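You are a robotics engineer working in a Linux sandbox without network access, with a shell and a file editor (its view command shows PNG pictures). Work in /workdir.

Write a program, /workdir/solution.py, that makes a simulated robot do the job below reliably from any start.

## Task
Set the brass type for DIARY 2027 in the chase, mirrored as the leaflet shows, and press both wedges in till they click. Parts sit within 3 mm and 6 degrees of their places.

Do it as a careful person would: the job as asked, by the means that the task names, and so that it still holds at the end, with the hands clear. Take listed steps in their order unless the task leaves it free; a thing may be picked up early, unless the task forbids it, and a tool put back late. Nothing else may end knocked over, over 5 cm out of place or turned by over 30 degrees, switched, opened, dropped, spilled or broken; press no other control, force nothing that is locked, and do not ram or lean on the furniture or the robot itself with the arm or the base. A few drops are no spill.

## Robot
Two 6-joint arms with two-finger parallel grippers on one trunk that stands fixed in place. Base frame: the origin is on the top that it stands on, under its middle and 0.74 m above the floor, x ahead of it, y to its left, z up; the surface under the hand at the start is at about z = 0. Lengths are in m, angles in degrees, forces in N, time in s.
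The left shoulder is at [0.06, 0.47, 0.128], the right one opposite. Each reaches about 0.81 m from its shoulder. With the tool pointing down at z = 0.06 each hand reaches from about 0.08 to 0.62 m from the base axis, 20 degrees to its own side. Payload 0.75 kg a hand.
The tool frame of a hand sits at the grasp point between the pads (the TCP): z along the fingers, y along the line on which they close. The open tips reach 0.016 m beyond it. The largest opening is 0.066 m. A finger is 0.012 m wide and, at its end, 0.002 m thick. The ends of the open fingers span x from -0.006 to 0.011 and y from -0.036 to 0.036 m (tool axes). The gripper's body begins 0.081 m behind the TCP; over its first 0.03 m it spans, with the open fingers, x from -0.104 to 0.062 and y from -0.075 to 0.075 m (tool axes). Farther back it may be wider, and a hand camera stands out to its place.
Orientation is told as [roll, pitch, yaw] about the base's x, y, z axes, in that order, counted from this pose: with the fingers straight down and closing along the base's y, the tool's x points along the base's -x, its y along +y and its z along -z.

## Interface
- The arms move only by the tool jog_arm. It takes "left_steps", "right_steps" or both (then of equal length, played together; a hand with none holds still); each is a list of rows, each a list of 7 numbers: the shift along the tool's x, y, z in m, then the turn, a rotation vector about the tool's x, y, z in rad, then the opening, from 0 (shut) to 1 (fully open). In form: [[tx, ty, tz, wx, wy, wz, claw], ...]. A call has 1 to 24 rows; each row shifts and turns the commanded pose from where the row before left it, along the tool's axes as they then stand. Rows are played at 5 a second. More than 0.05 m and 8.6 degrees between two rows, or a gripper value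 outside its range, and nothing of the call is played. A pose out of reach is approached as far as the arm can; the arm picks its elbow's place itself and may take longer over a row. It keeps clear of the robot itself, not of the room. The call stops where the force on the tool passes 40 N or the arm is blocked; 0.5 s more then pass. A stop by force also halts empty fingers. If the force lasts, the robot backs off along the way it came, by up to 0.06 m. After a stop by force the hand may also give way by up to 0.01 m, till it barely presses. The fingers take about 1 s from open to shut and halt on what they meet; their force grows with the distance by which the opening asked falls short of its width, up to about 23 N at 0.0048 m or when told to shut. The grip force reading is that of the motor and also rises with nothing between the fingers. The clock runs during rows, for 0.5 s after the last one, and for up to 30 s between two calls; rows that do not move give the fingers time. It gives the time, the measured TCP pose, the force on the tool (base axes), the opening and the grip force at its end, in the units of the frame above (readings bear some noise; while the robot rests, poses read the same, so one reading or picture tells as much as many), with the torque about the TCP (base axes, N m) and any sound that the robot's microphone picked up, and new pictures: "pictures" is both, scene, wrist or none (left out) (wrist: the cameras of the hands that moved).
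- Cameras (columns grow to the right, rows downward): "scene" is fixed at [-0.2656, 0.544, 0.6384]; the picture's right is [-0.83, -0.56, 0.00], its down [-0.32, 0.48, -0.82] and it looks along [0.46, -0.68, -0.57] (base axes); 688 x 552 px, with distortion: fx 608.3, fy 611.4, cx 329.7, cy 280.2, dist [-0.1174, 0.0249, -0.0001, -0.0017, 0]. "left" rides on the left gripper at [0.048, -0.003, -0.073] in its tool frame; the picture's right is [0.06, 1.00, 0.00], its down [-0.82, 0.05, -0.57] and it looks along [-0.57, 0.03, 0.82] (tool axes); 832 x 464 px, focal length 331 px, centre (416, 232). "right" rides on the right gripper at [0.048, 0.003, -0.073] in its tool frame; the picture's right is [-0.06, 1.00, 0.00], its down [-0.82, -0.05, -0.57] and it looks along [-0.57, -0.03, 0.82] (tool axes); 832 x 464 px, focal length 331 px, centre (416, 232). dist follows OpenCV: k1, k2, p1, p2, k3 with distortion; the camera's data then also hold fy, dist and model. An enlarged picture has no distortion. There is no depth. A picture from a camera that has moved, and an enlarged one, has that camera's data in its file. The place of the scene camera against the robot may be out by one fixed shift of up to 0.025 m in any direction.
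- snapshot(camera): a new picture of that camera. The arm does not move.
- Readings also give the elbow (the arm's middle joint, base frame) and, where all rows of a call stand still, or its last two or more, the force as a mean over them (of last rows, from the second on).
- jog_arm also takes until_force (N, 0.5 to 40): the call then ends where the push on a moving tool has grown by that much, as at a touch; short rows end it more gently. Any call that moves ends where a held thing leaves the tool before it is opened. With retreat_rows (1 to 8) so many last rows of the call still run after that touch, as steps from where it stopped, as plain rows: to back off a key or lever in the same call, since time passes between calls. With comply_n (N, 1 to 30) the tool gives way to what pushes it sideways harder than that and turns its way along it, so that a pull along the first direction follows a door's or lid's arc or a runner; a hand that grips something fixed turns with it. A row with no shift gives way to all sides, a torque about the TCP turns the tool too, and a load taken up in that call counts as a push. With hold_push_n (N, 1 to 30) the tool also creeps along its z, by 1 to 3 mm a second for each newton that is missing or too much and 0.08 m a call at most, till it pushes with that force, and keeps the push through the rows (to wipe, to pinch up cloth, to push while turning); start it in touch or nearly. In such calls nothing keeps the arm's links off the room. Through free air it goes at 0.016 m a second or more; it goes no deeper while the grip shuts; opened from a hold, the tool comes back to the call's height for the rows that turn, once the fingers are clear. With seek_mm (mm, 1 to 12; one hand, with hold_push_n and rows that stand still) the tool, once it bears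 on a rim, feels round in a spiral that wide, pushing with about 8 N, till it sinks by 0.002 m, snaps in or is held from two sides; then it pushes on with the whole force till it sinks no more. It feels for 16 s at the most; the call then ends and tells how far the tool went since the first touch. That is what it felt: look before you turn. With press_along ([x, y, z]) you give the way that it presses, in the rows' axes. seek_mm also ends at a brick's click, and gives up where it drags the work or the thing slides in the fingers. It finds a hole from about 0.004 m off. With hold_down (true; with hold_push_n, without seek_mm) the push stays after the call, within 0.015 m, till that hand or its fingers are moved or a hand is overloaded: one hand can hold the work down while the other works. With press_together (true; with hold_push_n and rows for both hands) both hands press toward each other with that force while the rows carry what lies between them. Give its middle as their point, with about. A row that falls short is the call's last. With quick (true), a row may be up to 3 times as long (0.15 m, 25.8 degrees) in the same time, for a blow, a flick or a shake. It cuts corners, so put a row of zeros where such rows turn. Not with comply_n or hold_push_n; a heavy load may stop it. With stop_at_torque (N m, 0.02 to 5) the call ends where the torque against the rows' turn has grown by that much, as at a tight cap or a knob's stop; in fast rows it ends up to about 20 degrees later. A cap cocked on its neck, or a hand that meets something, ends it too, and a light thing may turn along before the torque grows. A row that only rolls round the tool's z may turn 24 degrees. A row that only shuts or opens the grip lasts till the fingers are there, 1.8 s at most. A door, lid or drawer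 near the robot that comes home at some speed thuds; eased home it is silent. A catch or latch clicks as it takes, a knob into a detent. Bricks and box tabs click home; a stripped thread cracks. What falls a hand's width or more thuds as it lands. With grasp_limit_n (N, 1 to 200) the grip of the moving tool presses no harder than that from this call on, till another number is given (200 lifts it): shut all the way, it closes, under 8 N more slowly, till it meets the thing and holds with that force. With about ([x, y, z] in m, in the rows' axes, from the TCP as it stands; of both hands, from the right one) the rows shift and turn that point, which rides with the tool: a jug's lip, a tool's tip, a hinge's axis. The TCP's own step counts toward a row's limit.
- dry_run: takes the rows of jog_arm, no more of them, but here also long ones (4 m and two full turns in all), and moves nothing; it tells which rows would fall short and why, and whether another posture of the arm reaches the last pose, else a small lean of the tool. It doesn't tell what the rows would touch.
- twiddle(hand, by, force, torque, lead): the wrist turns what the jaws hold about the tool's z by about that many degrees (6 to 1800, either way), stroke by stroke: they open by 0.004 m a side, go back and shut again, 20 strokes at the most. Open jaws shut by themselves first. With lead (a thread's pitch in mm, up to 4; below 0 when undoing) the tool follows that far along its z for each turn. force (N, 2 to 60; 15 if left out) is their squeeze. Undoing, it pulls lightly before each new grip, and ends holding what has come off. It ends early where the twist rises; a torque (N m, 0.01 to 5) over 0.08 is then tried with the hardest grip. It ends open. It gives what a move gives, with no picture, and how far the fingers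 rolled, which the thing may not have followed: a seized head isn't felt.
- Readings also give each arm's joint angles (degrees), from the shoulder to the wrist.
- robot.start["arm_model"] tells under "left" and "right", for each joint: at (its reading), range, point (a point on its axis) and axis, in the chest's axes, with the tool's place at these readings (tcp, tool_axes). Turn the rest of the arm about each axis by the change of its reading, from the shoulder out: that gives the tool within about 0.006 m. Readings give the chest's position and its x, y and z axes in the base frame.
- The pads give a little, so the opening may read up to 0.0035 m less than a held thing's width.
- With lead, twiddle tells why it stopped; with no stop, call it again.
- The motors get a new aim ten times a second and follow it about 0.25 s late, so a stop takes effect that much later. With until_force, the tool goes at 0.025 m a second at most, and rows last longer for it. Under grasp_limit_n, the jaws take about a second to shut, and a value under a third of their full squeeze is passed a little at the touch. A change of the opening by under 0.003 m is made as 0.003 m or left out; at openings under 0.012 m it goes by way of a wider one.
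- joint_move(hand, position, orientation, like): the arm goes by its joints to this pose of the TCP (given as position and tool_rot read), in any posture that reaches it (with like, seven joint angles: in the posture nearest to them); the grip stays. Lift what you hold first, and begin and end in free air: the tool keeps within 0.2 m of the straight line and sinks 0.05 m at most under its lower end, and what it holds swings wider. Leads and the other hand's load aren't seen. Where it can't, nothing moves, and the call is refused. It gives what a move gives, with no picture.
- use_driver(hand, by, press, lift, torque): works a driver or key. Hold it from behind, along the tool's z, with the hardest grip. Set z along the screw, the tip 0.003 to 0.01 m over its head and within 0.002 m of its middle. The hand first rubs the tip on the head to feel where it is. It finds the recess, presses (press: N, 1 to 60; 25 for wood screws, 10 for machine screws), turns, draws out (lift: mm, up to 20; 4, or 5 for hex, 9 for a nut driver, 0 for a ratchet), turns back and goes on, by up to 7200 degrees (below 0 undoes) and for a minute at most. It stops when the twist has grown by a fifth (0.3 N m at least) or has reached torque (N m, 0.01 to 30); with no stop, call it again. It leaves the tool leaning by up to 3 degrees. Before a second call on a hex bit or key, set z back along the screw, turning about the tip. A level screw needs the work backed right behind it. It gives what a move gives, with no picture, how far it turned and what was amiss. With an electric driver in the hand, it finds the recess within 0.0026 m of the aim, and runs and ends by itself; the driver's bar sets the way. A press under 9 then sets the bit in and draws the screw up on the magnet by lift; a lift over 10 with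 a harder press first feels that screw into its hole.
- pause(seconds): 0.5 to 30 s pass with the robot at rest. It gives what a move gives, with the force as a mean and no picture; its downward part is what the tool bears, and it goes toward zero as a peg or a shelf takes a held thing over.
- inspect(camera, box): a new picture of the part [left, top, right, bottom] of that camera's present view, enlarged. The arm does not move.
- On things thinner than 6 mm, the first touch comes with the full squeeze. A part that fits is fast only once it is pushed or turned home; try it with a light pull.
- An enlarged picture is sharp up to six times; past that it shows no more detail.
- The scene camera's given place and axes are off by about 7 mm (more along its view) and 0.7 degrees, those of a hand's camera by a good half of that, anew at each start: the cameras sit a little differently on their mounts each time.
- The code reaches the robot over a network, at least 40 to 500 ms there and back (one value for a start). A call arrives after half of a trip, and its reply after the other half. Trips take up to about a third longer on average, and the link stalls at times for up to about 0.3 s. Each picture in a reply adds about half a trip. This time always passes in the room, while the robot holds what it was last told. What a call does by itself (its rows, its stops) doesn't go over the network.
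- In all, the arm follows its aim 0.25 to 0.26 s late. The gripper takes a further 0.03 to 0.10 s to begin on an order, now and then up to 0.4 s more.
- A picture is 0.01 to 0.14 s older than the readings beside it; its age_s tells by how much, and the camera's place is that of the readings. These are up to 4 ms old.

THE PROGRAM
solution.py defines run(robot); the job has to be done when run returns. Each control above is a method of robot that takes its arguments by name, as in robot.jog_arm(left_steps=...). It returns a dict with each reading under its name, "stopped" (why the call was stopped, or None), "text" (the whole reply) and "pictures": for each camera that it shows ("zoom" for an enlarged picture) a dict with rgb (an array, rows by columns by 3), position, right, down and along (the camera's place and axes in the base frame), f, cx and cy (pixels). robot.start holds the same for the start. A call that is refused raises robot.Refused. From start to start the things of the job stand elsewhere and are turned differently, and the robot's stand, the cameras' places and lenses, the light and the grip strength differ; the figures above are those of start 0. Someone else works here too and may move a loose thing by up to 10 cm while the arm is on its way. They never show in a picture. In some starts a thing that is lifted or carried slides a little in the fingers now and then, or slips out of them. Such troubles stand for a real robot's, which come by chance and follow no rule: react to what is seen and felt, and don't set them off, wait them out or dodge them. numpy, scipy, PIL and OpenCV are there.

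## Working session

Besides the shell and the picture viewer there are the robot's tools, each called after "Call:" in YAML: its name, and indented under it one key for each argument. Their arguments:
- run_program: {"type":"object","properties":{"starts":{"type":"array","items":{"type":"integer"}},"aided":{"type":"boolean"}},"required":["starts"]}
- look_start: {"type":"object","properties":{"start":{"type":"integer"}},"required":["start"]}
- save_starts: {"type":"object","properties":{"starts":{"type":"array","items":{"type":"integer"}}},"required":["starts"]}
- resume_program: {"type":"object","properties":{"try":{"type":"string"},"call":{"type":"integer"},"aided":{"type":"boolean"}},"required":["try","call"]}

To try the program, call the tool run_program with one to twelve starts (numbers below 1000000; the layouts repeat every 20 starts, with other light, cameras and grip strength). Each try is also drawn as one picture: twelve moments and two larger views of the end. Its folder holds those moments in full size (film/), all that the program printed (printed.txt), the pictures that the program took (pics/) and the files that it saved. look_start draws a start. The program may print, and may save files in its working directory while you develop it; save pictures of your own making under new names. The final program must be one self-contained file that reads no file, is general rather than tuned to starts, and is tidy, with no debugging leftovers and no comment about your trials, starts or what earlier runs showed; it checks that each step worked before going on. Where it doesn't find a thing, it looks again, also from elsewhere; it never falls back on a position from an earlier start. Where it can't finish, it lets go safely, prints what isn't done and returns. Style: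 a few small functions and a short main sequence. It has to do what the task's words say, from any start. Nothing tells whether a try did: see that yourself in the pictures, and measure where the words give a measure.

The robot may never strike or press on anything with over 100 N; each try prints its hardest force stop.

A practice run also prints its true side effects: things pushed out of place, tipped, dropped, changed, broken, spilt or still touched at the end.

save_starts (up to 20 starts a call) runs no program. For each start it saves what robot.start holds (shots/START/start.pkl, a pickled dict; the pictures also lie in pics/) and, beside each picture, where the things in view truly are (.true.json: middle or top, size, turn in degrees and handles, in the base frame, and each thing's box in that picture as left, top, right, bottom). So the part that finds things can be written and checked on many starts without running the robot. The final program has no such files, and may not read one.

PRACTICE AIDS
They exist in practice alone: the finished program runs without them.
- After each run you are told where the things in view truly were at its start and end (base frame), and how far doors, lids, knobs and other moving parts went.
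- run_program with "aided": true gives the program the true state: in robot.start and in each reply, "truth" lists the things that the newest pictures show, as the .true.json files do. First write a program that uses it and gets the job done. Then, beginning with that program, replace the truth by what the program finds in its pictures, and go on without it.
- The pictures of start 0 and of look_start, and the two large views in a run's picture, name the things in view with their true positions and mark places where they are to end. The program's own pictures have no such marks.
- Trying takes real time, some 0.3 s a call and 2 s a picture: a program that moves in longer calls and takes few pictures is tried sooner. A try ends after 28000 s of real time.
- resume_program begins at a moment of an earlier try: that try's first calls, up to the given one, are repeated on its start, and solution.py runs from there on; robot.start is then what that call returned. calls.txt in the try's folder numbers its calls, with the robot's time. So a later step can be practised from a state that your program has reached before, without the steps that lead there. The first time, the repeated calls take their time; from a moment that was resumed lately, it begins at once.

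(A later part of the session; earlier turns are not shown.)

View /workdir/pics/a.png

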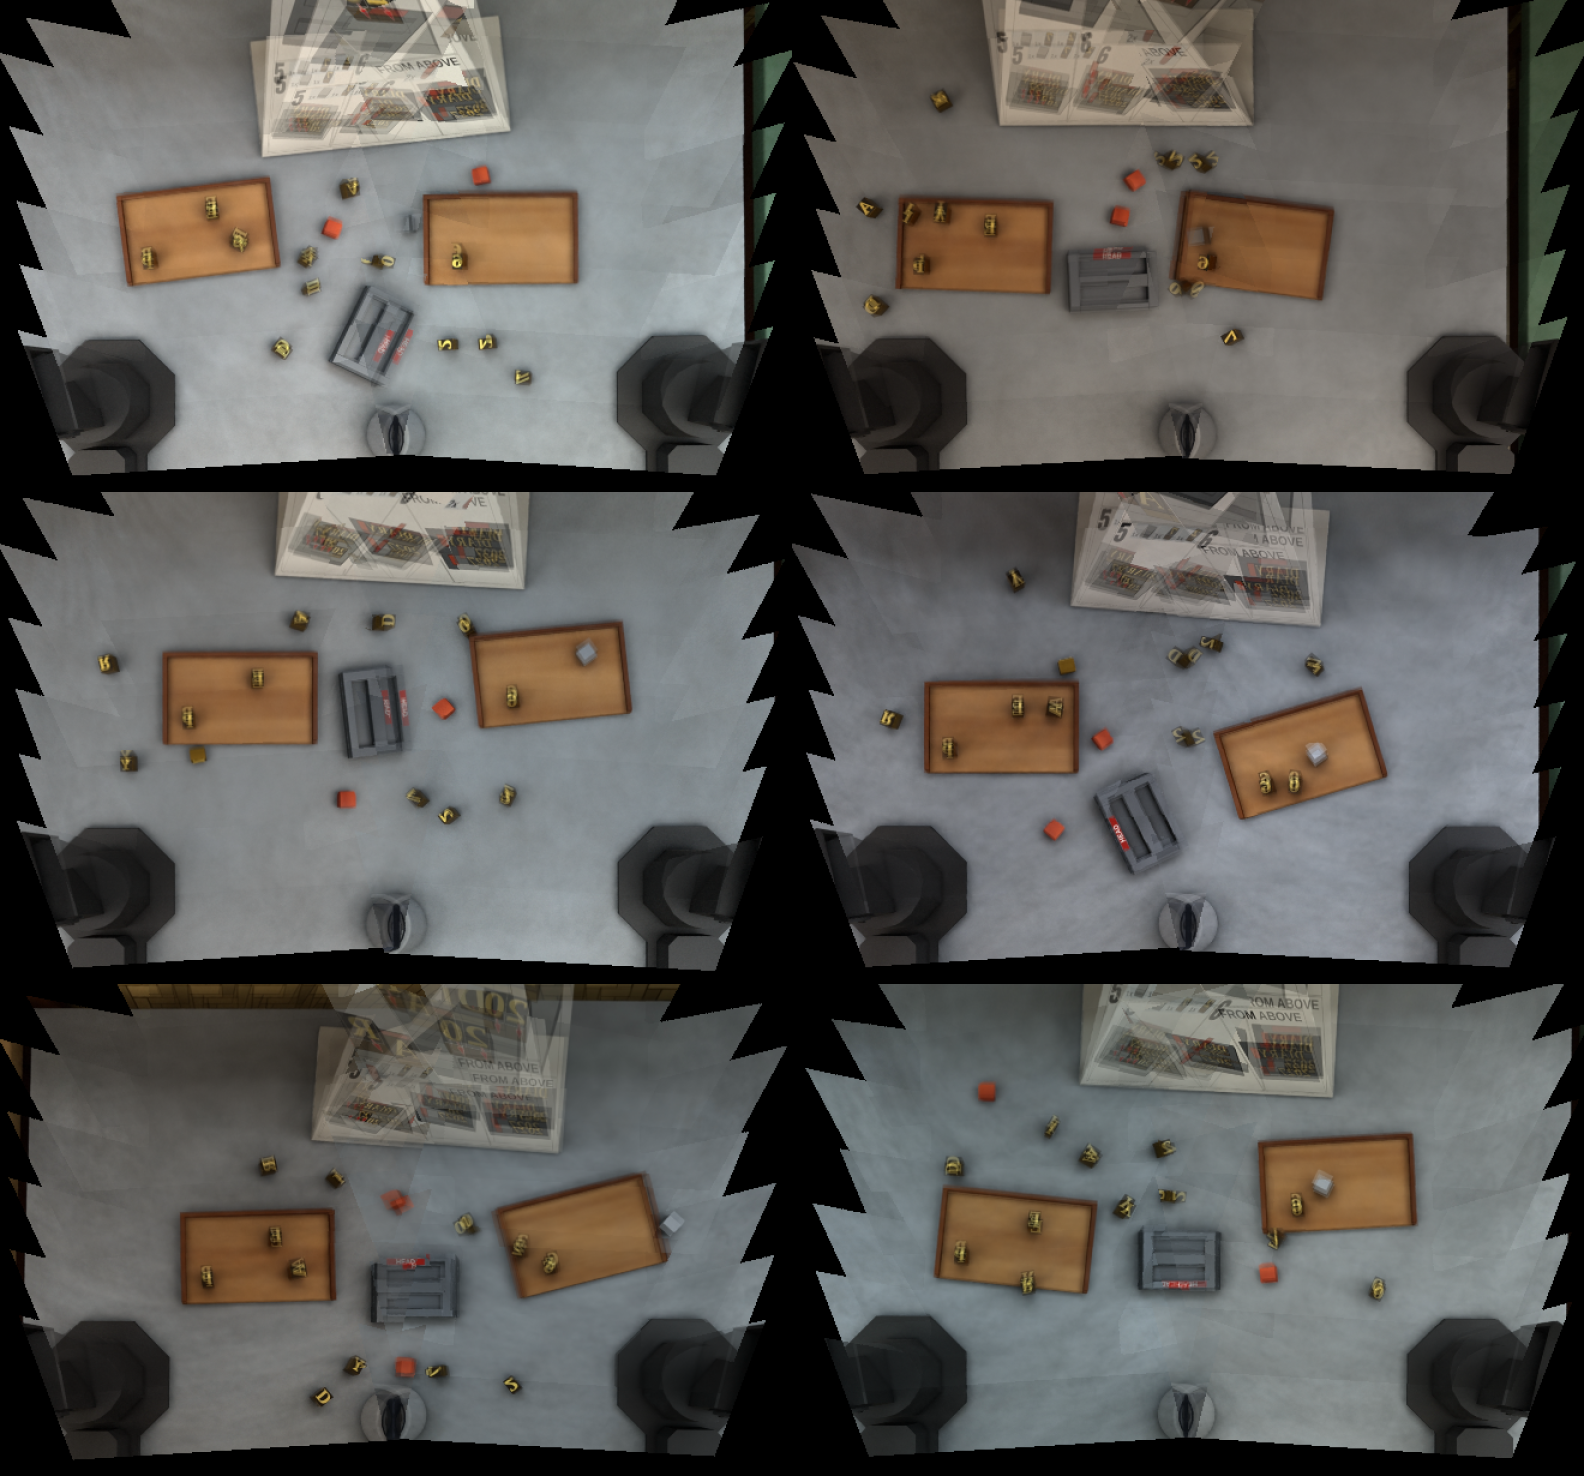

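```bash
cd /workdir && ls . parts dev runs && wc -l parts/*.py && cat parts/00_head.py parts/10_geometry.py parts/20_shapes.py
```

```text
.:
dev
lay.py
parts
pics
runs
shots
solution.py
start0

dev:
an1.py
an10.py
an11.py
an12.py
an13.py
an2.py
an3.py
an4.py
an5.py
an6.py
an7.py
an8.py
an9.py
base0.py
base1.py
build.py
calib.pkl
chasefits.pkl
chasefits2.pkl
glyphims.pkl
glyphs.pkl
kin0.py
load.py
logging.inc
mkglyphs.py
p_back.py
p_survey.py
plot.py
t1.py
t2.py
t3.py
t4.py
t5.py
t6.py
t7.py
v.py
vis0.py

parts:
00_head.py
10_geometry.py
15_faces.py
20_shapes.py
30_fit.py
40_kinematics.py
45_room.py
50_arm.py
60_chase.py
62_plan_view.py
70_bench.py

runs:
005_start3
006_start17
006_start2
006_start3
006_start8
007_start10
008_start10
008_start17
008_start2
008_start8
009_start0
009_start1
009_start10
009_start12
009_start17
009_start18
009_start2
009_start6
009_start8
   12 parts/00_head.py
   63 parts/10_geometry.py
   34 parts/15_faces.py
  105 parts/20_shapes.py
  119 parts/30_fit.py
   50 parts/40_kinematics.py
  104 parts/45_room.py
  123 parts/50_arm.py
   85 parts/60_chase.py
   24 parts/62_plan_view.py
  112 parts/70_bench.py
  831 total
"""Sets DIARY 2027 in the chase and locks both lines with their wedges."""
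import functools
import itertools
import re
from types import SimpleNamespace

import cv2
import numpy as np
from numpy.linalg import norm
from scipy.optimize import least_squares
from scipy.spatial import ConvexHull
from scipy.spatial.transform import Rotation


# ---------------------------------------------------------------- geometry

MM = 1e-3
DEG = np.pi / 180
X, Y, Z = np.eye(3)


def pose(rotation=np.eye(3), position=(0, 0, 0)):
    matrix = np.zeros(np.shape(rotation)[:-2] + (4, 4))
    matrix[..., :3, :3], matrix[..., :3, 3], matrix[..., 3, 3] = rotation, position, 1
    return matrix


def rotation_of(vector):
    return cv2.Rodrigues(np.asarray(vector, float))[0]


def vector_of(matrix):
    return Rotation.from_matrix(matrix[:3, :3]).as_rotvec()


def shift(x=0.0, y=0.0, z=0.0):
    return pose(position=(x, y, z))


def turn(axis, angle):
    return pose(rotation_of(axis * angle))


def inverse(matrix):
    return np.linalg.inv(matrix)


def apply(matrix, points):
    return np.asarray(points) @ matrix[:3, :3].T + matrix[:3, 3]


def nudge(matrix, step):
    """Shifts a pose by step[:3] and turns it about its own origin by step[3:]."""
    return pose(rotation_of(step[3:]) @ matrix[:3, :3], matrix[:3, 3] + step[:3])


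def step_between(a, b):
    return np.r_[b[:3, 3] - a[:3, 3], vector_of(b @ inverse(a))]


def gap_between(a, b):
    step = step_between(a, b)
    return norm(step[:3]), norm(step[3:])


def unit(vectors):
    return vectors / np.maximum(norm(vectors, axis=-1, keepdims=True), 1e-12)


def heading(matrix):
    return np.arctan2(matrix[1, 0], matrix[0, 0])


def corners(low, high):
    return np.array(list(itertools.product(*zip(low, high))))


# ---------------------------------------------------------------- shapes

ANY = np.zeros(3)
DARKER = np.array([-0.4, -0.4, -0.2])
LESS_RED = np.array([-1.0, 1.0, 0.0])


def edge_rows(a, b, left, right, outline, crease, length, weight=1.0):
    """Cuts an edge into short pieces.

    Seen from outside, the face with the normal `left` lies to the left of a -> b. `outline` and
    `crease` say how the colour changes on leaving that face, when one face or both are in view.
    """
    a, b = np.asarray(a, float), np.asarray(b, float)
    count = max(1, round(norm(b - a) / length))
    along = (b - a) / count
    return [np.r_[a + along * (k + 0.5), along, left, right, outline, crease, weight * min(1, norm(along) / length)]
            for k in range(count)]


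def ring(points):
    return zip(points, np.roll(points, -1, 0))


def rectangle(x0, x1, y0, y1, z):
    return np.array([[x0, y0, z], [x1, y0, z], [x1, y1, z], [x0, y1, z]])


def flat_edges(points, contrast, length, weight=1.0):
    return [row for a, b in ring(points) for row in edge_rows(a, b, Z, Z, contrast, contrast, length, weight)]


def chase_shape():
    """The top of the chase: two end bars, three long bars and the HEAD label."""
    bevel = 0.45
    bars = [(-70.5, -54.5, -48, 48), (54.5, 70.5, -48, 48),
            (-54.5, 54.5, -48, -36), (-54.5, 54.5, -10, 10), (-54.5, 54.5, 36, 48)]
    rows = flat_edges(rectangle(-30, 30, 37, 47, 20.1) * MM, LESS_RED, 5 * MM)
    for x0, x1, y0, y1 in bars:
        rows += flat_edges(rectangle(x0 + bevel, x1 - bevel, y0 + bevel, y1 - bevel, 20) * MM, DARKER, 7 * MM)
    return SimpleNamespace(edges=np.array(rows), faint=0.02, slack=0.2 * MM)


def solid_edges(points, outline, crease, length, weight=1.0):
    """The edges of the convex body that has these corners."""
    hull = ConvexHull(points)
    normals = hull.equations[:, :3]
    rows = []
    for face, others in enumerate(hull.neighbors):
        for k, other in enumerate(others):
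            if other > face and normals[face] @ normals[other] < 0.999:
                a, b = points[np.delete(hull.simplices[face], k)]
                if np.cross(normals[face], b - a) @ (points[hull.simplices[face, k]] - a) < 0:
                    a, b = b, a
                rows += edge_rows(a, b, normals[face], normals[other], outline, crease, length, weight)
    return rows


def type_shape(name):
    rings = [np.array([point.split(",") for point in text.split()], float) / 10 for text in FACES[name].split("/")]
    half = np.array([round(np.ptp(rings[0][:, 0]) * 2) / 4 + 1.5, 12.5, 11.5]) * MM
    face, shoulder = 11.5 * MM, 10 * MM
    rows = []
    for a, b in itertools.chain(*[ring(points * MM) for points in rings]):
        wall = unit(np.cross(np.r_[b - a, 0], Z))
        rows += edge_rows(np.r_[a, face], np.r_[b, face], Z, wall, DARKER, DARKER, 3 * MM)
        rows += edge_rows(np.r_[b, shoulder], np.r_[a, shoulder], wall, wall, DARKER, DARKER, 3 * MM, 0.3)
    x, y = half[:2] - 0.1 * MM
    body = np.r_[rectangle(-x, x, -y, y, shoulder - 0.2 * MM), rectangle(-x, x, -y, y, -10.7 * MM)]
    rows += solid_edges(body, ANY, ANY, 4 * MM, 0.6)
    turns = [0, np.pi] if name in "I0" else [0]
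    return SimpleNamespace(edges=np.array(rows), faint=0.03, slack=0.1 * MM, half=half, rings=rings,
                           twins=[turn(Z, angle) for angle in turns])


def quad_shape():
    half = np.array([12, 12.5, 10]) * MM
    rows = solid_edges(corners(0.1 * MM - half, half - 0.1 * MM), ANY, ANY, 4 * MM)
    return SimpleNamespace(edges=np.array(rows), faint=0.008, slack=0.2 * MM, half=half,
                           twins=[np.eye(4)] + [turn(axis, np.pi) for axis in (X, Y, Z)])


def wedge_shape():
    body = np.r_[rectangle(-7, 7, -12.5, 12.5, 13), rectangle(-7, 7, -12.5, 12.5, -6),
                 rectangle(-3.5, 3.5, -11.65, 11.65, -13)] * MM
    edges = np.array(solid_edges(body, LESS_RED, ANY, 2.5 * MM))
    return SimpleNamespace(edges=edges, faint=0.02, slack=0.12 * MM, half=np.array([7, 12.5, 13]) * MM,
                           twins=[np.eye(4), turn(Z, np.pi)])


def finger_shape(opening):
    """The outline of both fingertips as a hand's camera sees it, about the middle of the tips."""
    outline = np.array([[-14.1, 2.5, -25], [-5.1, 0, 0], [5.1, 0, 0], [5.1, 1.5, 0], [8.9, 10.5, -20]]) * MM
    rows = []
    for side in (1, -1):
        points = (outline + [0, opening / 2 - 0.15 * MM, 0]) * [1, side, 1]
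        for a, b, weight in zip(points, points[1:], (0.5, 2, 2, 0.2)):
            rows += edge_rows(a, b, X - Z, X - Z, side * DARKER, side * DARKER, 2 * MM, weight)
    return SimpleNamespace(edges=np.array(rows), faint=0.05, slack=0.1 * MM)


SHAPES = {name: type_shape(name) for name in FACES}
SHAPES.update(quad=quad_shape(), wedge=wedge_shape(), chase=chase_shape())
```

```bash
cd /workdir && cat parts/30_fit.py parts/40_kinematics.py parts/45_room.py
```

```text
# ---------------------------------------------------------------- fitting shapes to pictures

class View:
    """A hand camera's picture, with that camera's pose in the base frame."""

    def __init__(self, picture, camera):
        self.rgb, self.f, self.camera = picture["rgb"], picture["f"], camera
        self.centre = np.array([picture["cx"], picture["cy"]]) - 0.5
        self.smooth = cv2.GaussianBlur(self.rgb.astype(np.float32), (0, 0), 0.7)
        self.log = np.log(self.smooth + 20)
        self.free = np.ones(self.rgb.shape[:2], np.uint8)

    def pixel(self, points):
        """Pixels of points that are given in the camera's frame."""
        return points[..., :2] / np.maximum(points[..., 2:], 1e-4) * self.f + self.centre

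    def on_plane(self, pixels, height):
        flat = (np.asarray(pixels, float) - self.centre) / self.f
        rays = np.concatenate([flat, np.ones_like(flat[..., :1])], -1) @ self.camera[:3, :3].T
        eye = self.camera[:3, 3]
        return eye + rays * (height - eye[2]) / np.minimum(rays[..., 2:], -1e-3)

    def hide(self, points):
        outline = cv2.convexHull(self.pixel(points).astype(np.int32))
        cv2.fillConvexPoly(self.free, outline, 0)


def sample(image, pixels, mode=cv2.INTER_LINEAR):
    grid = pixels.reshape(len(pixels), -1, 2).astype(np.float32)
    return cv2.remap(image, grid, None, mode).reshape(pixels.shape[:-1] + image.shape[2:])


def behind(points, box):
    """Tells which points of the camera's frame lie behind a box (pose, low, high)."""
    to_box = inverse(box[0])
    eye = to_box[:3, 3]
    rays = apply(to_box, points) - eye + 1e-12
    crossings = np.array([(box[1] - eye) / rays, (box[2] - eye) / rays])
    enter, leave = crossings.min(0).max(1), crossings.max(0).min(1)
    return (enter < leave) & (enter < 1) & (leave > 0)


def visible_edges(view, edges, place, boxes):
    """Gives the middles, picture tangents, expected contrasts and weights of the edges in view."""
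    middle, along, left, right, outline, crease = edges[:, :18].reshape(-1, 6, 3).transpose(1, 0, 2)
    sight = unit(inverse(place)[:3, 3] - middle)
    sees_left, sees_right = (left * sight).sum(1) > 0.03, (right * sight).sum(1) > 0.03
    contrast = np.where((sees_left & sees_right)[:, None], crease, outline * np.where(sees_left, 1, -1)[:, None])
    points = apply(place, middle)
    tangent = view.pixel(apply(place, middle + along / 2)) - view.pixel(apply(place, middle - along / 2))
    keep = (sees_left | sees_right) & (points[:, 2] > 0.02) & (norm(tangent, axis=1) > 0.4)
    keep &= sample(view.free, view.pixel(points), cv2.INTER_NEAREST) > 0
    for box in boxes:
        keep &= ~behind(points, box)
    return points[keep], tangent[keep], contrast[keep], edges[keep, 18]


def edge_peaks(view, pixels, tangent, normal, contrast, reach, faint):
    """Looks across each edge for the steps in the picture that could be it."""
    pitch = max(0.5, reach / 30)
    across = np.arange(-int(reach / pitch) - 3, int(reach / pitch) + 4) * pitch
    grid = (pixels[:, None, None] + across[:, None, None] * normal[:, None, None]
            + np.linspace(-0.42, 0.42, 7)[:, None] * tangent[:, None, None])
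    slope = np.gradient(sample(view.log, grid).mean(2), pitch, axis=1)
    slope -= 0.7 * cv2.blur(slope, (int(12 / pitch) | 1, 1))
    energy = cv2.GaussianBlur((slope ** 2).mean(2), (int(4 / pitch) | 1, 1), 1 / pitch)
    signed = np.maximum((slope * contrast[:, None]).sum(2), 0)
    response = np.where(contrast.any(1)[:, None], signed, np.sqrt(energy))
    clear = cv2.erode(sample(view.free, grid, cv2.INTER_NEAREST).min(2), np.ones((1, 7), np.uint8))
    before, here, after = response[:, :-2], response[:, 1:-1], response[:, 2:]
    strength = here / (here + faint) * ((here > before) & (here >= after)) * clear[:, 1:-1]
    offset = across[1:-1] + pitch * 0.5 * (before - after) / np.minimum(before - 2 * here + after, -1e-9)
    best = np.argsort(-strength, axis=1)[:, :5]
    return np.take_along_axis(offset, best, 1), np.take_along_axis(strength, best, 1) ** 2


def consensus(offset, strength, weight, jacobian, prior, pull, reach, floor, tries):
    """Finds, from many starts, the step of the pose that puts most edges on a peak."""
    rng = np.random.default_rng(0)
    spread = np.linalg.inv(prior + jacobian.T @ jacobian / len(jacobian) / (0.35 * reach) ** 2 * 3)
    steps = rng.multivariate_normal(np.zeros(6), spread, tries, method="cholesky")
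    steps[0] = 0
    outer = (jacobian[:, :, None] * jacobian[:, None]).reshape(-1, 36)
    for width in np.geomspace(max(0.3 * reach, floor), floor, 7).tolist() + [floor] * 2:
        miss = offset - (steps @ jacobian.T)[..., None]
        fit = strength / (1 + (miss / width) ** 2) ** 2
        pick = fit.argmax(2)
        trust = fit.max(2) * weight / width ** 2
        aim = offset[np.arange(len(offset)), pick]
        information = (trust @ outer).reshape(-1, 6, 6) + prior
        steps = np.linalg.solve(information, ((trust * aim) @ jacobian + prior @ pull)[..., None])[..., 0]
    support = (fit.max(2) * weight).sum(1)
    best = np.argmax(support - 0.5 * np.einsum("mi,ij,mj->m", steps - pull, prior, steps - pull))
    return steps[best], support[best], information[best]


def fit_shape(view, shape, guess, reach=3 * MM, spread=(10 * MM, 6 * DEG), boxes=(), tries=24):
    """Refines the pose of a shape in the camera's frame until its edges lie on those in the picture."""
    prior = np.diag(1 / np.repeat(spread, 3) ** 2) if np.size(spread) == 2 else spread
    found = SimpleNamespace(pose=guess, score=0.0, seen=0.0, information=prior)
    for reach in (reach, max(reach / 3, 0.8 * MM), 0.6 * MM):
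        points, tangent, contrast, weight = visible_edges(view, shape.edges, found.pose, boxes)
        if len(points) < 8:
            found.score = 0.0
            break
        normal = unit(tangent[:, ::-1] * [-1, 1])
        scale = view.f / points[:, 2].mean()
        pixels = max(reach * scale, 3.0)
        offset, strength = edge_peaks(view, view.pixel(points), tangent, normal, contrast, pixels, shape.faint)
        slope = np.c_[normal, -(normal * points[:, :2]).sum(1) / points[:, 2]] * view.f / points[:, 2:]
        jacobian = np.c_[slope, np.cross(points - found.pose[:3, 3], slope)]
        step, support, found.information = consensus(
            offset, strength, weight, jacobian, prior, step_between(found.pose, guess),
            pixels, max(1.0, shape.slack * scale), tries)
        found.pose, found.score, found.seen = nudge(found.pose, step), support / weight.sum(), weight.sum()
        tries = max(1, tries // 4)
    return found


# ---------------------------------------------------------------- kinematics

UPPER_ARM, KINK, FOREARM, WRIST = np.hypot(0.3, 0.06), np.arctan2(0.06, 0.3), 0.3, 0.1997
JOINT_LOW = np.radians([-150, -95, 31, -110, 14, -168])
JOINT_HIGH = np.radians([150, 66, 168, 110, 121, 168])
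DOWN = np.diag([-1.0, 1.0, -1.0])
FULL_OPENING = 66 * MM
TIP = shift(3.5 * MM, 0, 15.7 * MM)


def spin(axis, angles):
    """Rotation matrices about one of the three axes, for an array of angles."""
    i, j = (axis + 1) % 3, (axis + 2) % 3
    matrices = np.zeros(np.shape(angles) + (3, 3))
    matrices[..., axis, axis] = 1
    matrices[..., i, i] = matrices[..., j, j] = np.cos(angles)
    matrices[..., j, i] = np.sin(angles)
    matrices[..., i, j] = -np.sin(angles)
    return matrices


def forward(joints, shoulder):
    """Gives the tool's pose and the elbow's position."""
    q = np.moveaxis(joints, -1, 0)
    elbow = shoulder + (spin(2, q[0]) @ spin(1, q[1] + KINK))[..., 2] * UPPER_ARM
    forearm = spin(2, q[0]) @ spin(1, q[1] + q[2])
    axes = forearm @ spin(2, q[3]) @ spin(1, q[4]) @ spin(2, q[5])
    return pose(axes, elbow + forearm[..., 2] * FOREARM + axes[..., 2] * WRIST), elbow


def backward(tool, shoulder):
    """Gives the joints for a tool pose; out of reach, the elbow comes out straight."""
    x, y, z = np.moveaxis(tool[..., :3, 3] - WRIST * tool[..., :3, 2] - shoulder, -1, 0)
    bend = np.arccos(np.clip((x * x + y * y + z * z - UPPER_ARM ** 2 - FOREARM ** 2) / (2 * UPPER_ARM * FOREARM), -1, 1))
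    lean = np.arctan2(np.hypot(x, y), z) - np.arctan2(FOREARM * np.sin(bend), UPPER_ARM + FOREARM * np.cos(bend))
    waist = np.arctan2(y, x)
    m = np.swapaxes(spin(2, waist) @ spin(1, lean + bend), -1, -2) @ tool[..., :3, :3]
    return np.stack([waist, lean - KINK, bend + KINK, np.arctan2(m[..., 1, 2], m[..., 0, 2]),
                     np.arccos(np.clip(m[..., 2, 2], -1, 1)), np.arctan2(m[..., 2, 1], -m[..., 2, 0])], -1)


def leeway(joints):
    """The angle that is left to the nearest joint limit."""
    return np.minimum(joints - JOINT_LOW, JOINT_HIGH - joints).min(-1)


def eased(count):
    return (1 - np.cos(np.linspace(0, np.pi, count + 1)[1:])) / 2


# ---------------------------------------------------------------- keeping clear of things

def block(frame, half, radius=0.0):
    """An obstacle: a box about a pose, rounded off by a radius."""
    return SimpleNamespace(pose=frame, half=np.array(half, float), radius=radius)


def fixtures():
    """The table, the post in the middle of the robot and the two arm bases."""
    blocks = [block(shift(0.3, 0, -0.5), [1, 1, 0.5]), block(shift(0, 0, 0.03), [0, 0, 0.045], 0.047),
              block(shift(0, 0, 0.1) @ turn(Y, -18 * DEG) @ shift(z=0.3), [0, 0, 0.3], 0.03)]
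    for y in (0.47, -0.47):
        blocks += [block(shift(0.06, y, 0.06), [0, 0, 0.06], 0.065), block(shift(0.06, y, -0.05), [0.01, 0.01, 0], 0.1)]
    return blocks


def finger_section(height):
    """How far a finger extends along x and y, at a height above its end (mm)."""
    return (-5.1 - 0.36 * height, 5.1 + 0.19 * height), (0.1 * height, min(1.5 + 0.5 * height, 42))


def balls_in(low, high, radius):
    axes = [np.linspace(a + radius, b - radius, int((b - a) / radius / 1.8) + 1) for a, b in zip(low, high)]
    return [[*centre, radius + 4] for centre in itertools.product(*axes)]


@functools.lru_cache
def hand_balls(opening):
    """Balls (x, y, z, radius) that fill the hand, in the grip's frame."""
    balls = (balls_in([-33, -75, -130], [27, 75, -95], 14) + balls_in([-107, -38, -155], [-25, 38, -97], 14)
             + balls_in([22, -24, -130], [59, 24, -86], 12) + [[0, 0, z, 42] for z in (-150, -185, -216)])
    for height in (0, 3, 6, 10, 15, 20, 26, 33, 41, 50, 60, 72, 85):
        (x0, x1), (y0, y1) = finger_section(height)
        radius = 0.12 * height
        for x, y, side in itertools.product(np.linspace(x0 + radius, x1 - radius, 3), (y0 + radius, y1 - radius), (1, -1)):
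            balls.append([x, side * (opening / MM / 2 + y), -height, radius])
    return np.array(balls) * MM


def distances(points, radii, blocks, far=30 * MM):
    """How far each ball is from the nearest block, up to `far`."""
    nearest = np.full(points.shape[:-1], far)
    radii = np.broadcast_to(radii, nearest.shape)
    low, high = points.reshape(-1, 3).min(0), points.reshape(-1, 3).max(0)
    for item in blocks:
        extent = np.abs(item.pose[:3, :3]) @ item.half + item.radius + far
        centre = item.pose[:3, 3]
        if np.all(centre + extent + radii.max() > low) and np.all(centre - extent - radii.max() < high):
            near = points[..., 2] - radii < centre[2] + extent[2]
            outside = np.abs((points[near] - centre) @ item.pose[:3, :3]) - item.half
            distance = norm(np.maximum(outside, 0), axis=1) + np.minimum(outside.max(1), 0)
            nearest[near] = np.minimum(nearest[near], distance - item.radius - radii[near])
    return nearest


def hand_clearance(grips, opening, blocks, load=np.zeros((0, 4))):
    balls = np.r_[hand_balls(opening), load]
    points = balls[:, :3] @ np.swapaxes(grips[:, :3, :3], 1, 2) + grips[:, None, :3, 3]
    return distances(points, balls[:, 3], blocks).min(1)


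def forearm_clearance(arm, joints, blocks):
    tools, elbows = forward(joints + arm.offsets, arm.shoulder)
    wrists = tools[:, :3, 3] - WRIST * tools[:, :3, 2]
    return distances(np.linspace(elbows, wrists, 6), 0.04, blocks).min(0)


def clearance(arm, joints, blocks):
    load = np.zeros((0, 4))
    if arm.held:
        half = SHAPES[arm.held.name].half
        load = np.c_[apply(arm.in_hand, corners(-half, half)), np.full(8, 2 * MM)]
    return np.minimum(hand_clearance(arm.grip(joints), arm.opening, blocks, load), forearm_clearance(arm, joints, blocks))


def route(arm, goal, blocks):
    """Gives joint angles to sweep through, ending at the goal, that keep the arm clear."""
    start = arm.joints
    margins = np.minimum(clearance(arm, np.array([start, goal]), blocks) - 2 * MM, 15 * MM)

    def passable(way):
        path = np.concatenate([np.linspace(a, b, int(np.abs(b - a).max() / (2.5 * DEG)) + 3)
                               for a, b in zip([start] + way, way)])
        spots = arm.grip(path)[:, :3, 3]
        needed = np.min([margin + 0.1 * norm(spots - end, axis=1) for margin, end in zip(margins, spots[[0, -1]])], 0)
        return (leeway(path).min() > min(0, *leeway(path[[0, -1]])) - 2 * DEG
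                and np.all(clearance(arm, path, blocks) >= np.minimum(needed, 15 * MM)))

    def ways():
        yield [goal]
        for rise in (0.03, 0.06, 0.1, 0.15):
            lifted = [arm.solve(shift(z=rise) @ arm.grip(joints)) for joints in (start, goal)]
            yield [(start + goal + lifted[0] + lifted[1]) / 4 - [0, rise, 0, 0, 0, 0], goal]
            yield lifted + [goal]
        rng = np.random.default_rng(0)
        for scale in np.linspace(0.1, 0.5, 200):
            yield [start + (goal - start) * part + rng.normal(0, scale, 6) for part in (0.2, 0.8)] + [goal]

    for way in ways():
        if passable(way):
            return way
    raise Trouble(f"no clear way for the {arm.name} arm")
```

```bash
cd /workdir && cat parts/50_arm.py parts/60_chase.py parts/62_plan_view.py parts/70_bench.py
```

```text
# ---------------------------------------------------------------- the arms

class Trouble(Exception):
    """A step did not go as planned."""


class Arm:
    """One arm. Its poses are those of the grip: the middle between the ends of the two fingers."""

    def __init__(self, robot, name):
        self.robot, self.name, self.side = robot, name, 1 if name == "left" else -1
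        self.shoulder = np.array([0.06, 0.47 * self.side, 0.128])
        self.offsets, self.tip = np.zeros(6), TIP
        self.lag = np.radians([[0.2, 2.0, 0.8, 0.3, 0.3, 0.3], [-0.2, 0.3, -0.25, -0.3, -0.3, -0.3]])
        self.opening, self.held, self.synced = FULL_OPENING, None, False
        self.read(robot.start)
        self.command = self.joints.copy()
        picture = robot.start["pictures"][name]
        axes = np.c_[picture["right"], picture["down"], picture["along"]]
        self.mount = inverse(self.grip()) @ pose(Rotation.from_matrix(axes).as_matrix(), picture["position"])
        self.focal, self.frame = picture["f"], np.array(picture["rgb"].shape[1::-1])

    def read(self, reply):
        self.reply = reply
        axes = Rotation.from_euler("xyz", reply[self.name + "_tool_rot"], degrees=True).as_matrix() @ DOWN
        self.joints = backward(pose(axes, reply[self.name + "_position"]), self.shoulder)
        self.width = reply[self.name + "_grip_width"]
        self.force = np.array(reply.get(self.name + "_mean force", reply[self.name + "_force"]))

    def grip(self, joints=None):
        return forward((self.joints if joints is None else joints) + self.offsets, self.shoulder)[0] @ self.tip

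    def solve(self, grip):
        return backward(grip @ inverse(self.tip), self.shoulder) - self.offsets

    def sync(self):
        """Makes the commanded pose known again by a joint move to a pose just above the present one."""
        joints = np.clip(self.joints - [0, 2 * DEG, 0, 0, 0, 0], JOINT_LOW, JOINT_HIGH)
        tool = forward(joints, self.shoulder)[0]
        like = np.insert(np.degrees(joints) * [-self.side, 1, 1, -self.side, 1, -self.side], 2, 0)
        angles = Rotation.from_matrix(tool[:3, :3] @ DOWN).as_euler("xyz", degrees=True)
        self.read(self.robot.joint_move(hand=self.name, position=tool[:3, 3].tolist(), orientation=angles.tolist(),
                                        like=like.tolist()))
        self.command, self.synced = joints, not self.reply["stopped"]

    def play(self, commands, still=1):
        """Sends commanded joint angles as rows of tool steps."""
        rows = []
        for aim in commands:
            count = int((np.abs(aim - self.command) / np.radians([3, 3, 3.5, 6, 6, 8])).max()) + 1
            while True:
                tools = forward(np.linspace(self.command, aim, count + 1), self.shoulder)[0]
                steps = np.array([np.r_[step[:3, 3], vector_of(step)] for step in inverse(tools[:-1]) @ tools[1:]])
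                if norm(steps[:, :3], axis=1).max() < 0.048 and norm(steps[:, 3:], axis=1).max() < 8.4 * DEG:
                    break
                count += 1
            rows += steps.tolist()
            self.command = aim
        rows = [row + [self.opening / FULL_OPENING] for row in rows + [[0.0] * 6] * still]
        for part in np.array_split(rows, (len(rows) + 23) // 24):
            self.read(self.robot.jog_arm(**{self.name + "_steps": part.tolist()}))
            if self.reply["stopped"]:
                self.command, self.synced = self.joints - self.lag[1], False
                raise Trouble(f"the {self.name} arm was stopped: {self.reply['stopped']}")

    def follow(self, path, still=1):
        """Moves through joint angles, leading each joint by the lag that it shows in that direction."""
        commands, command, last, sense = [], self.command, self.joints, np.full(6, -1)
        for joints in path:
            moves = np.abs(joints - last) > 0.025 * DEG
            sense = np.where(moves, joints > last, sense)
            command = np.where(moves, joints - self.lag[sense, range(6)], command)
            last = np.where(moves, joints, last)
            commands.append(command)
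        self.play(commands, still)
        for joint in np.flatnonzero(sense >= 0):
            self.lag[sense[joint], joint] = self.joints[joint] - self.command[joint]

    def sweep(self, goal, pace=1.0):
        """Goes straight through joint space, starting and ending gently."""
        gap = goal - self.joints
        rows = max((np.abs(gap) / np.radians([2, 2, 2.3, 4, 4, 5])).max() / pace, 1)
        self.follow(self.joints + eased(int(np.ceil(rows)))[:, None] * gap)

    def slide(self, goal, stride=12 * MM):
        """Moves the grip along a straight line."""
        start = self.grip()
        step = step_between(start, goal)
        count = int(np.ceil(max(norm(step[:3]) / stride, norm(step[3:]) / (3 * DEG), 1)))
        self.follow(self.solve(np.array([nudge(start, step * part) for part in eased(count)])))

    def open(self, opening):
        self.opening = opening
        self.play([], still=4)

    def look(self, zoom=1, middle=(416, 116)):
        if zoom == 1:
            picture = self.robot.snapshot(camera=self.name)["pictures"][self.name]
        else:
            size = np.rint(self.frame / zoom)
            low = np.rint(np.clip(np.array(middle) - size / 2, 0, self.frame - size))
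            picture = self.robot.inspect(camera=self.name, box=np.r_[low, low + size].astype(int).tolist())
            picture = picture["pictures"]["zoom"]
        view = View(picture, self.grip() @ self.mount)
        view.arm, view.joints, view.width = self, self.joints, self.width
        self.orient(view)
        return view

    def orient(self, view):
        """Gives a view its camera's pose and blanks the fingers, by the present calibration."""
        view.camera = self.grip(view.joints) @ self.mount
        view.free[:] = 1
        finger = np.array([[x, y, -height] for height in (0, 70) for x, y in itertools.product(*finger_section(height))])
        finger = (finger[:, None] + corners([-0.5, -0.3, 0], [0.5, 0.5, 0.5])).reshape(-1, 3) * MM
        for side in (1, -1):
            view.hide(apply(inverse(self.mount), (finger + Y * view.width / 2) * [1, side, 1]))

    def aimed(self, target, distance, axes, row=90):
        """The grip's poses, one for each set of axes, that have a target in the free part of the picture."""
        sight = unit(np.array([0, row - self.frame[1] / 2, self.focal])) * distance
        return pose(axes, target - axes @ apply(self.mount, sight))


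# ---------------------------------------------------------------- finding the chase, calibrating on it

def colours(view):
    """Redness and yellowness of each pixel, as log ratios without the picture's colour cast."""
    ratios = -np.diff(np.log(cv2.GaussianBlur(view.smooth, (0, 0), 0.7) + 8), axis=2)
    some = ratios[::4, ::4][(view.free[::4, ::4] > 0) & (view.smooth[::4, ::4, 1] > 50)]
    grey = some[np.abs(some).max(1) < 0.22]
    ratios -= np.median(grey, axis=0) if len(grey) > 200 else 0
    return ratios[..., 0], ratios[..., 1]


def blobs(mask, smallest):
    """The pixels (column, row) of each patch of a mask."""
    _, labels, stats, _ = cv2.connectedComponentsWithStats(mask.astype(np.uint8))
    return [np.argwhere(labels[y:y + h, x:x + w] == k)[:, ::-1] + [x, y]
            for k, (x, y, w, h, area) in enumerate(stats) if k and area >= smallest]


def oblong(points):
    """The middle, the long and short side and the heading of the rectangle round some points."""
    middle, sides, angle = cv2.minAreaRect((points[:, :2] / MM).astype(np.float32))
    return np.array(middle) * MM, max(sides) * MM, min(sides) * MM, (angle + 90 * (sides[1] > sides[0])) * DEG


def doubt(view, flat, height, tilt, yaw):
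    """Turns the doubts about a pose in the base frame into a prior in the camera's frame."""
    axes = np.kron(np.eye(2), view.camera[:3, :3])
    return axes.T @ np.diag(1 / np.array([flat, flat, height, tilt, tilt, yaw]) ** 2) @ axes


def spot_chase(view):
    """Finds the chase by its red label; gives the best fit in the camera's frame, or None."""
    redness, yellowness = colours(view)
    red = (redness - 0.6 * yellowness > 0.36) & (view.free > 0)
    gap = int(view.f / view.camera[2, 3] * 5 * MM) | 1
    fits = []
    for pixels in blobs(cv2.morphologyEx(red.astype(np.uint8), cv2.MORPH_CLOSE, np.ones((gap, gap))), 60):
        middle, long, short, along = oblong(view.on_plane(pixels, 20 * MM))
        if 45 * MM < long < 78 * MM and 6 * MM < short < 16 * MM:
            for yaw in (along, along + np.pi):
                guess = inverse(view.camera) @ shift(*middle) @ turn(Z, yaw) @ shift(y=-42 * MM)
                guess[:3, 3] *= np.clip(59.5 * MM / long, 0.9, 1.1)
                rough = fit_shape(view, SHAPES["chase"], guess, 7 * MM, (15 * MM, 4 * DEG), tries=60)
                fits.append(fit_shape(view, SHAPES["chase"], rough.pose, 2 * MM))
    return max((fit for fit in fits if fit.score > 0.3 and fit.seen > 70), key=lambda fit: fit.score * fit.seen,
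               default=None)


def locate_fingers(arm, views):
    """Finds where the camera sits against the fingertips."""
    fits = []
    for view in views:
        view.free[:] = 1
        fits.append(fit_shape(view, finger_shape(FULL_OPENING), inverse(arm.mount), 9 * MM, (6 * MM, 0.3 * DEG), tries=200))
    fits = sorted(fits, key=lambda fit: -fit.score)[:len(fits) // 2 + 1]
    steps = [step_between(fits[0].pose, fit.pose) for fit in fits]
    arm.mount = inverse(nudge(fits[0].pose, np.median(steps, axis=0)))
    for view in views:
        arm.orient(view)


def solve_offsets(arms, sightings, chase):
    """Finds the joint offsets that make all sightings of the chase agree; gives its pose and their misfits."""
    sizes = np.r_[np.radians([2.5, 1.5, 1.5, 5, 3, 5]), [0.7 * MM] * 3, [0.3 * DEG] * 3]
    floor = np.diag(np.r_[0.25 * MM, 0.25 * MM, 0.5 * MM, 0.6 * DEG, 0.6 * DEG, 0.15 * DEG] ** 2)
    weights = [np.linalg.cholesky(np.linalg.inv(4 * np.linalg.inv(fit.information) + floor)).T for _, fit in sightings]

    def adopt(values):
        for arm, errors in zip(arms, values[3:].reshape(len(arms), -1) * sizes):
            arm.offsets, arm.tip = errors[:6], nudge(TIP, errors[6:])
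        return nudge(chase, np.r_[values[:2] * 0.05, 0, 0, 0, values[2] * 0.2])

    def misfits(values):
        where = adopt(values)
        return np.array([weight @ step_between(fit.pose, inverse(view.arm.grip(view.joints) @ view.arm.mount) @ where)
                         for (view, fit), weight in zip(sightings, weights)])

    values, trust = np.zeros(3 + len(sizes) * len(arms)), np.ones((len(sightings), 1))
    for _ in range(5):
        values = least_squares(lambda v: np.r_[(misfits(v) * trust).ravel(), v], values, max_nfev=4).x
        errors = norm(misfits(values), axis=1)
        trust = 1 / np.sqrt(1 + (errors[:, None] / max(3, 0.7 * np.median(errors))) ** 2)
    return adopt(values), errors


# ---------------------------------------------------------------- trays and leaflet

CELL = 2 * MM
CHART = np.dstack(np.meshgrid(np.arange(-0.1, 0.72, CELL), np.arange(-0.66, 0.66, CELL), indexing="ij"))


def from_above(view, image, grid, height):
    """Lays an image of a view on a grid at some height; also tells where the view covers the grid."""
    points = apply(inverse(view.camera), np.dstack([grid, np.full(grid.shape[:2], height)]))
    pixels = np.clip(view.pixel(points), -9, 9999)
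    seen = sample(cv2.erode(view.free, np.ones((5, 5)), borderValue=0), pixels, cv2.INTER_NEAREST) > 0
    return sample(image, pixels), seen & (points[..., 2] > 0)


def chart(views, measure, height):
    """The mean over all views of a measure, laid on the table."""
    total, count = np.zeros((2,) + CHART.shape[:2])
    for view in views:
        values, seen = from_above(view, measure(view), CHART, height)
        total += values * seen
        count += seen
    return total / np.maximum(count, 1)


# ---------------------------------------------------------------- looking round the bench

class Bench:
    """The two arms and what is known of the things before them."""

    def __init__(self, robot):
        self.robot, self.arms = robot, [Arm(robot, "left"), Arm(robot, "right")]
        self.chase, self.busy = None, None
        self.loose, self.placed, self.trays = [], [], []
        self.unseen = [block(np.eye(4), [1, 1, 0.035])]
        self.leaflet = leaflet_blocks(shift(0.44), 0.45)

    def blocks(self, without=None):
        blocks = fixtures() + self.unseen + self.leaflet + [item for tray in self.trays for item in tray_blocks(tray)]
        if self.chase is not None:
            blocks.append(block(self.chase @ shift(z=10 * MM), [70.5 * MM, 48 * MM, 10 * MM]))
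        return blocks + [block(piece.pose, SHAPES[piece.name].half)
                         for piece in self.loose + self.placed if piece is not without]

    def travel(self, arm, joints):
        """Takes an arm to joint angles through free air, with the other arm out of its way."""
        if self.busy not in (None, arm):
            self.park(self.busy)
        self.busy = arm
        if not arm.synced:
            arm.sync()
        for aim in route(arm, joints, self.blocks()):
            arm.sweep(aim, 1.0 if arm.held else 1.4)

    def park(self, arm):
        self.travel(arm, arm.solve(pose(DOWN, [0.28, 0.46 * arm.side, 0.2])))
        self.busy = None


def leaflet_blocks(foot, half_width=0.215):
    """The leaflet leans back from its lower edge, which runs along the y axis of `foot`."""
    return [block(foot @ turn(Y, 27 * DEG) @ shift(0.045, 0, 0.15), [0.05, half_width, 0.155]),
            block(foot @ shift(0.14, 0, 0.05), [0.06, half_width, 0.05])]


def tray_blocks(tray):
    rims = [block(tray @ shift(x, y, 7 * MM), half) for sign in (1, -1)
            for x, y, half in ((sign * 0.122, 0, [4 * MM, 0.075, 7 * MM]), (0, sign * 0.072, [0.125, 4 * MM, 7 * MM]))]
    return rims + [block(tray @ shift(z=4 * MM), [0.125, 0.075, 4 * MM])]


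def viewpoints(bench, arm, target, distance, yaws=range(0, 360, 15), rolls=range(-30, 31, 10)):
    """Joint angles from which an arm can look at a target, and how slanting each look is."""
    yaw, roll, pitch = np.radians(list(itertools.product(yaws, rolls, range(-30, 50, 7)))).T
    grips = arm.aimed(target, distance, spin(2, yaw) @ spin(0, roll) @ spin(1, pitch) @ DOWN)
    joints = arm.solve(grips)
    slant = np.arccos(unit((grips @ arm.mount)[:, :3, 3] - target)[:, 2])
    keep = (leeway(joints) > 2 * DEG) & (slant < 48 * DEG)
    if keep.any():
        keep[keep] = clearance(arm, joints[keep], bench.blocks()) > 12 * MM
    return joints[keep], slant[keep]


def overview(bench, arm, target, distance=0.4):
    """A wide picture of a band of the table, or None where the arm can't get one."""
    joints, slant = viewpoints(bench, arm, np.array(target), distance, yaws=[0])
    if len(joints):
        bench.travel(arm, joints[np.argmin(slant)])
        return arm.look(1.6)


def first_sighting(bench, arm):
    spots = [(x, y * arm.side, 0.02) for y in (0.06, 0.3) for x in (0.24, 0.15, 0.33, 0.42, 0.06, 0.51)]
    for spot in ([] if bench.chase is None else [bench.chase[:3, 3]]) + spots:
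        view = overview(bench, arm, spot, 0.35)
        fit = view and spot_chase(view)
        if fit:
            return view, fit
    raise Trouble(f"the {arm.name} hand's camera does not find the chase")


def level(place):
    return shift(*place[:2, 3]) @ turn(Z, heading(place))


def tour_chase(bench, arm):
    """Looks at the chase from many postures, refining the arm's calibration on the way."""
    sightings = [first_sighting(bench, arm)]
    views = [sightings[0][0]]
    bench.chase = level(views[0].camera @ sightings[0][1].pose)
    for distance in itertools.islice(itertools.cycle((0.27, 0.21, 0.24)), 14):
        joints, slant = viewpoints(bench, arm, apply(bench.chase, [0, 0.015, 0.02]), distance)
        novelty = np.min([norm((joints - view.joints) * [1, 1.5, 1.5, 1.5, 1.5, 0.5], axis=1) for view in views], 0)
        bench.travel(arm, joints[np.argmax(novelty - 1.2 * slant ** 2 - 0.12 * norm(joints - arm.joints, axis=1))])
        views.append(arm.look(1.6))
        if len(views) in (2, 5):
            locate_fingers(arm, views)
        fit = spot_chase(views[-1])
        if fit:
            sightings.append((views[-1], fit))
            bench.chase, errors = solve_offsets([arm], sightings, bench.chase)
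            if (errors < 4).sum() >= 7:
                return [sighting for sighting, error in zip(sightings, errors) if error < 8]
    raise Trouble(f"the {arm.name} arm's views of the chase do not agree")


def calibrate(bench):
    sightings = [sighting for arm in bench.arms for sighting in tour_chase(bench, arm)]
    bench.chase = solve_offsets(bench.arms, sightings, bench.chase)[0]


def survey_views(bench, distance=0.4, across=(0.27,), along=(0.03, 0.14, 0.25, 0.36, 0.47, 0.58)):
    arms = sorted(bench.arms, key=lambda arm: arm is not bench.busy)
    views = [overview(bench, arm, (x, y * arm.side, 0.015), distance) for arm in arms for y in across for x in along]
    return [view for view in views if view]
```

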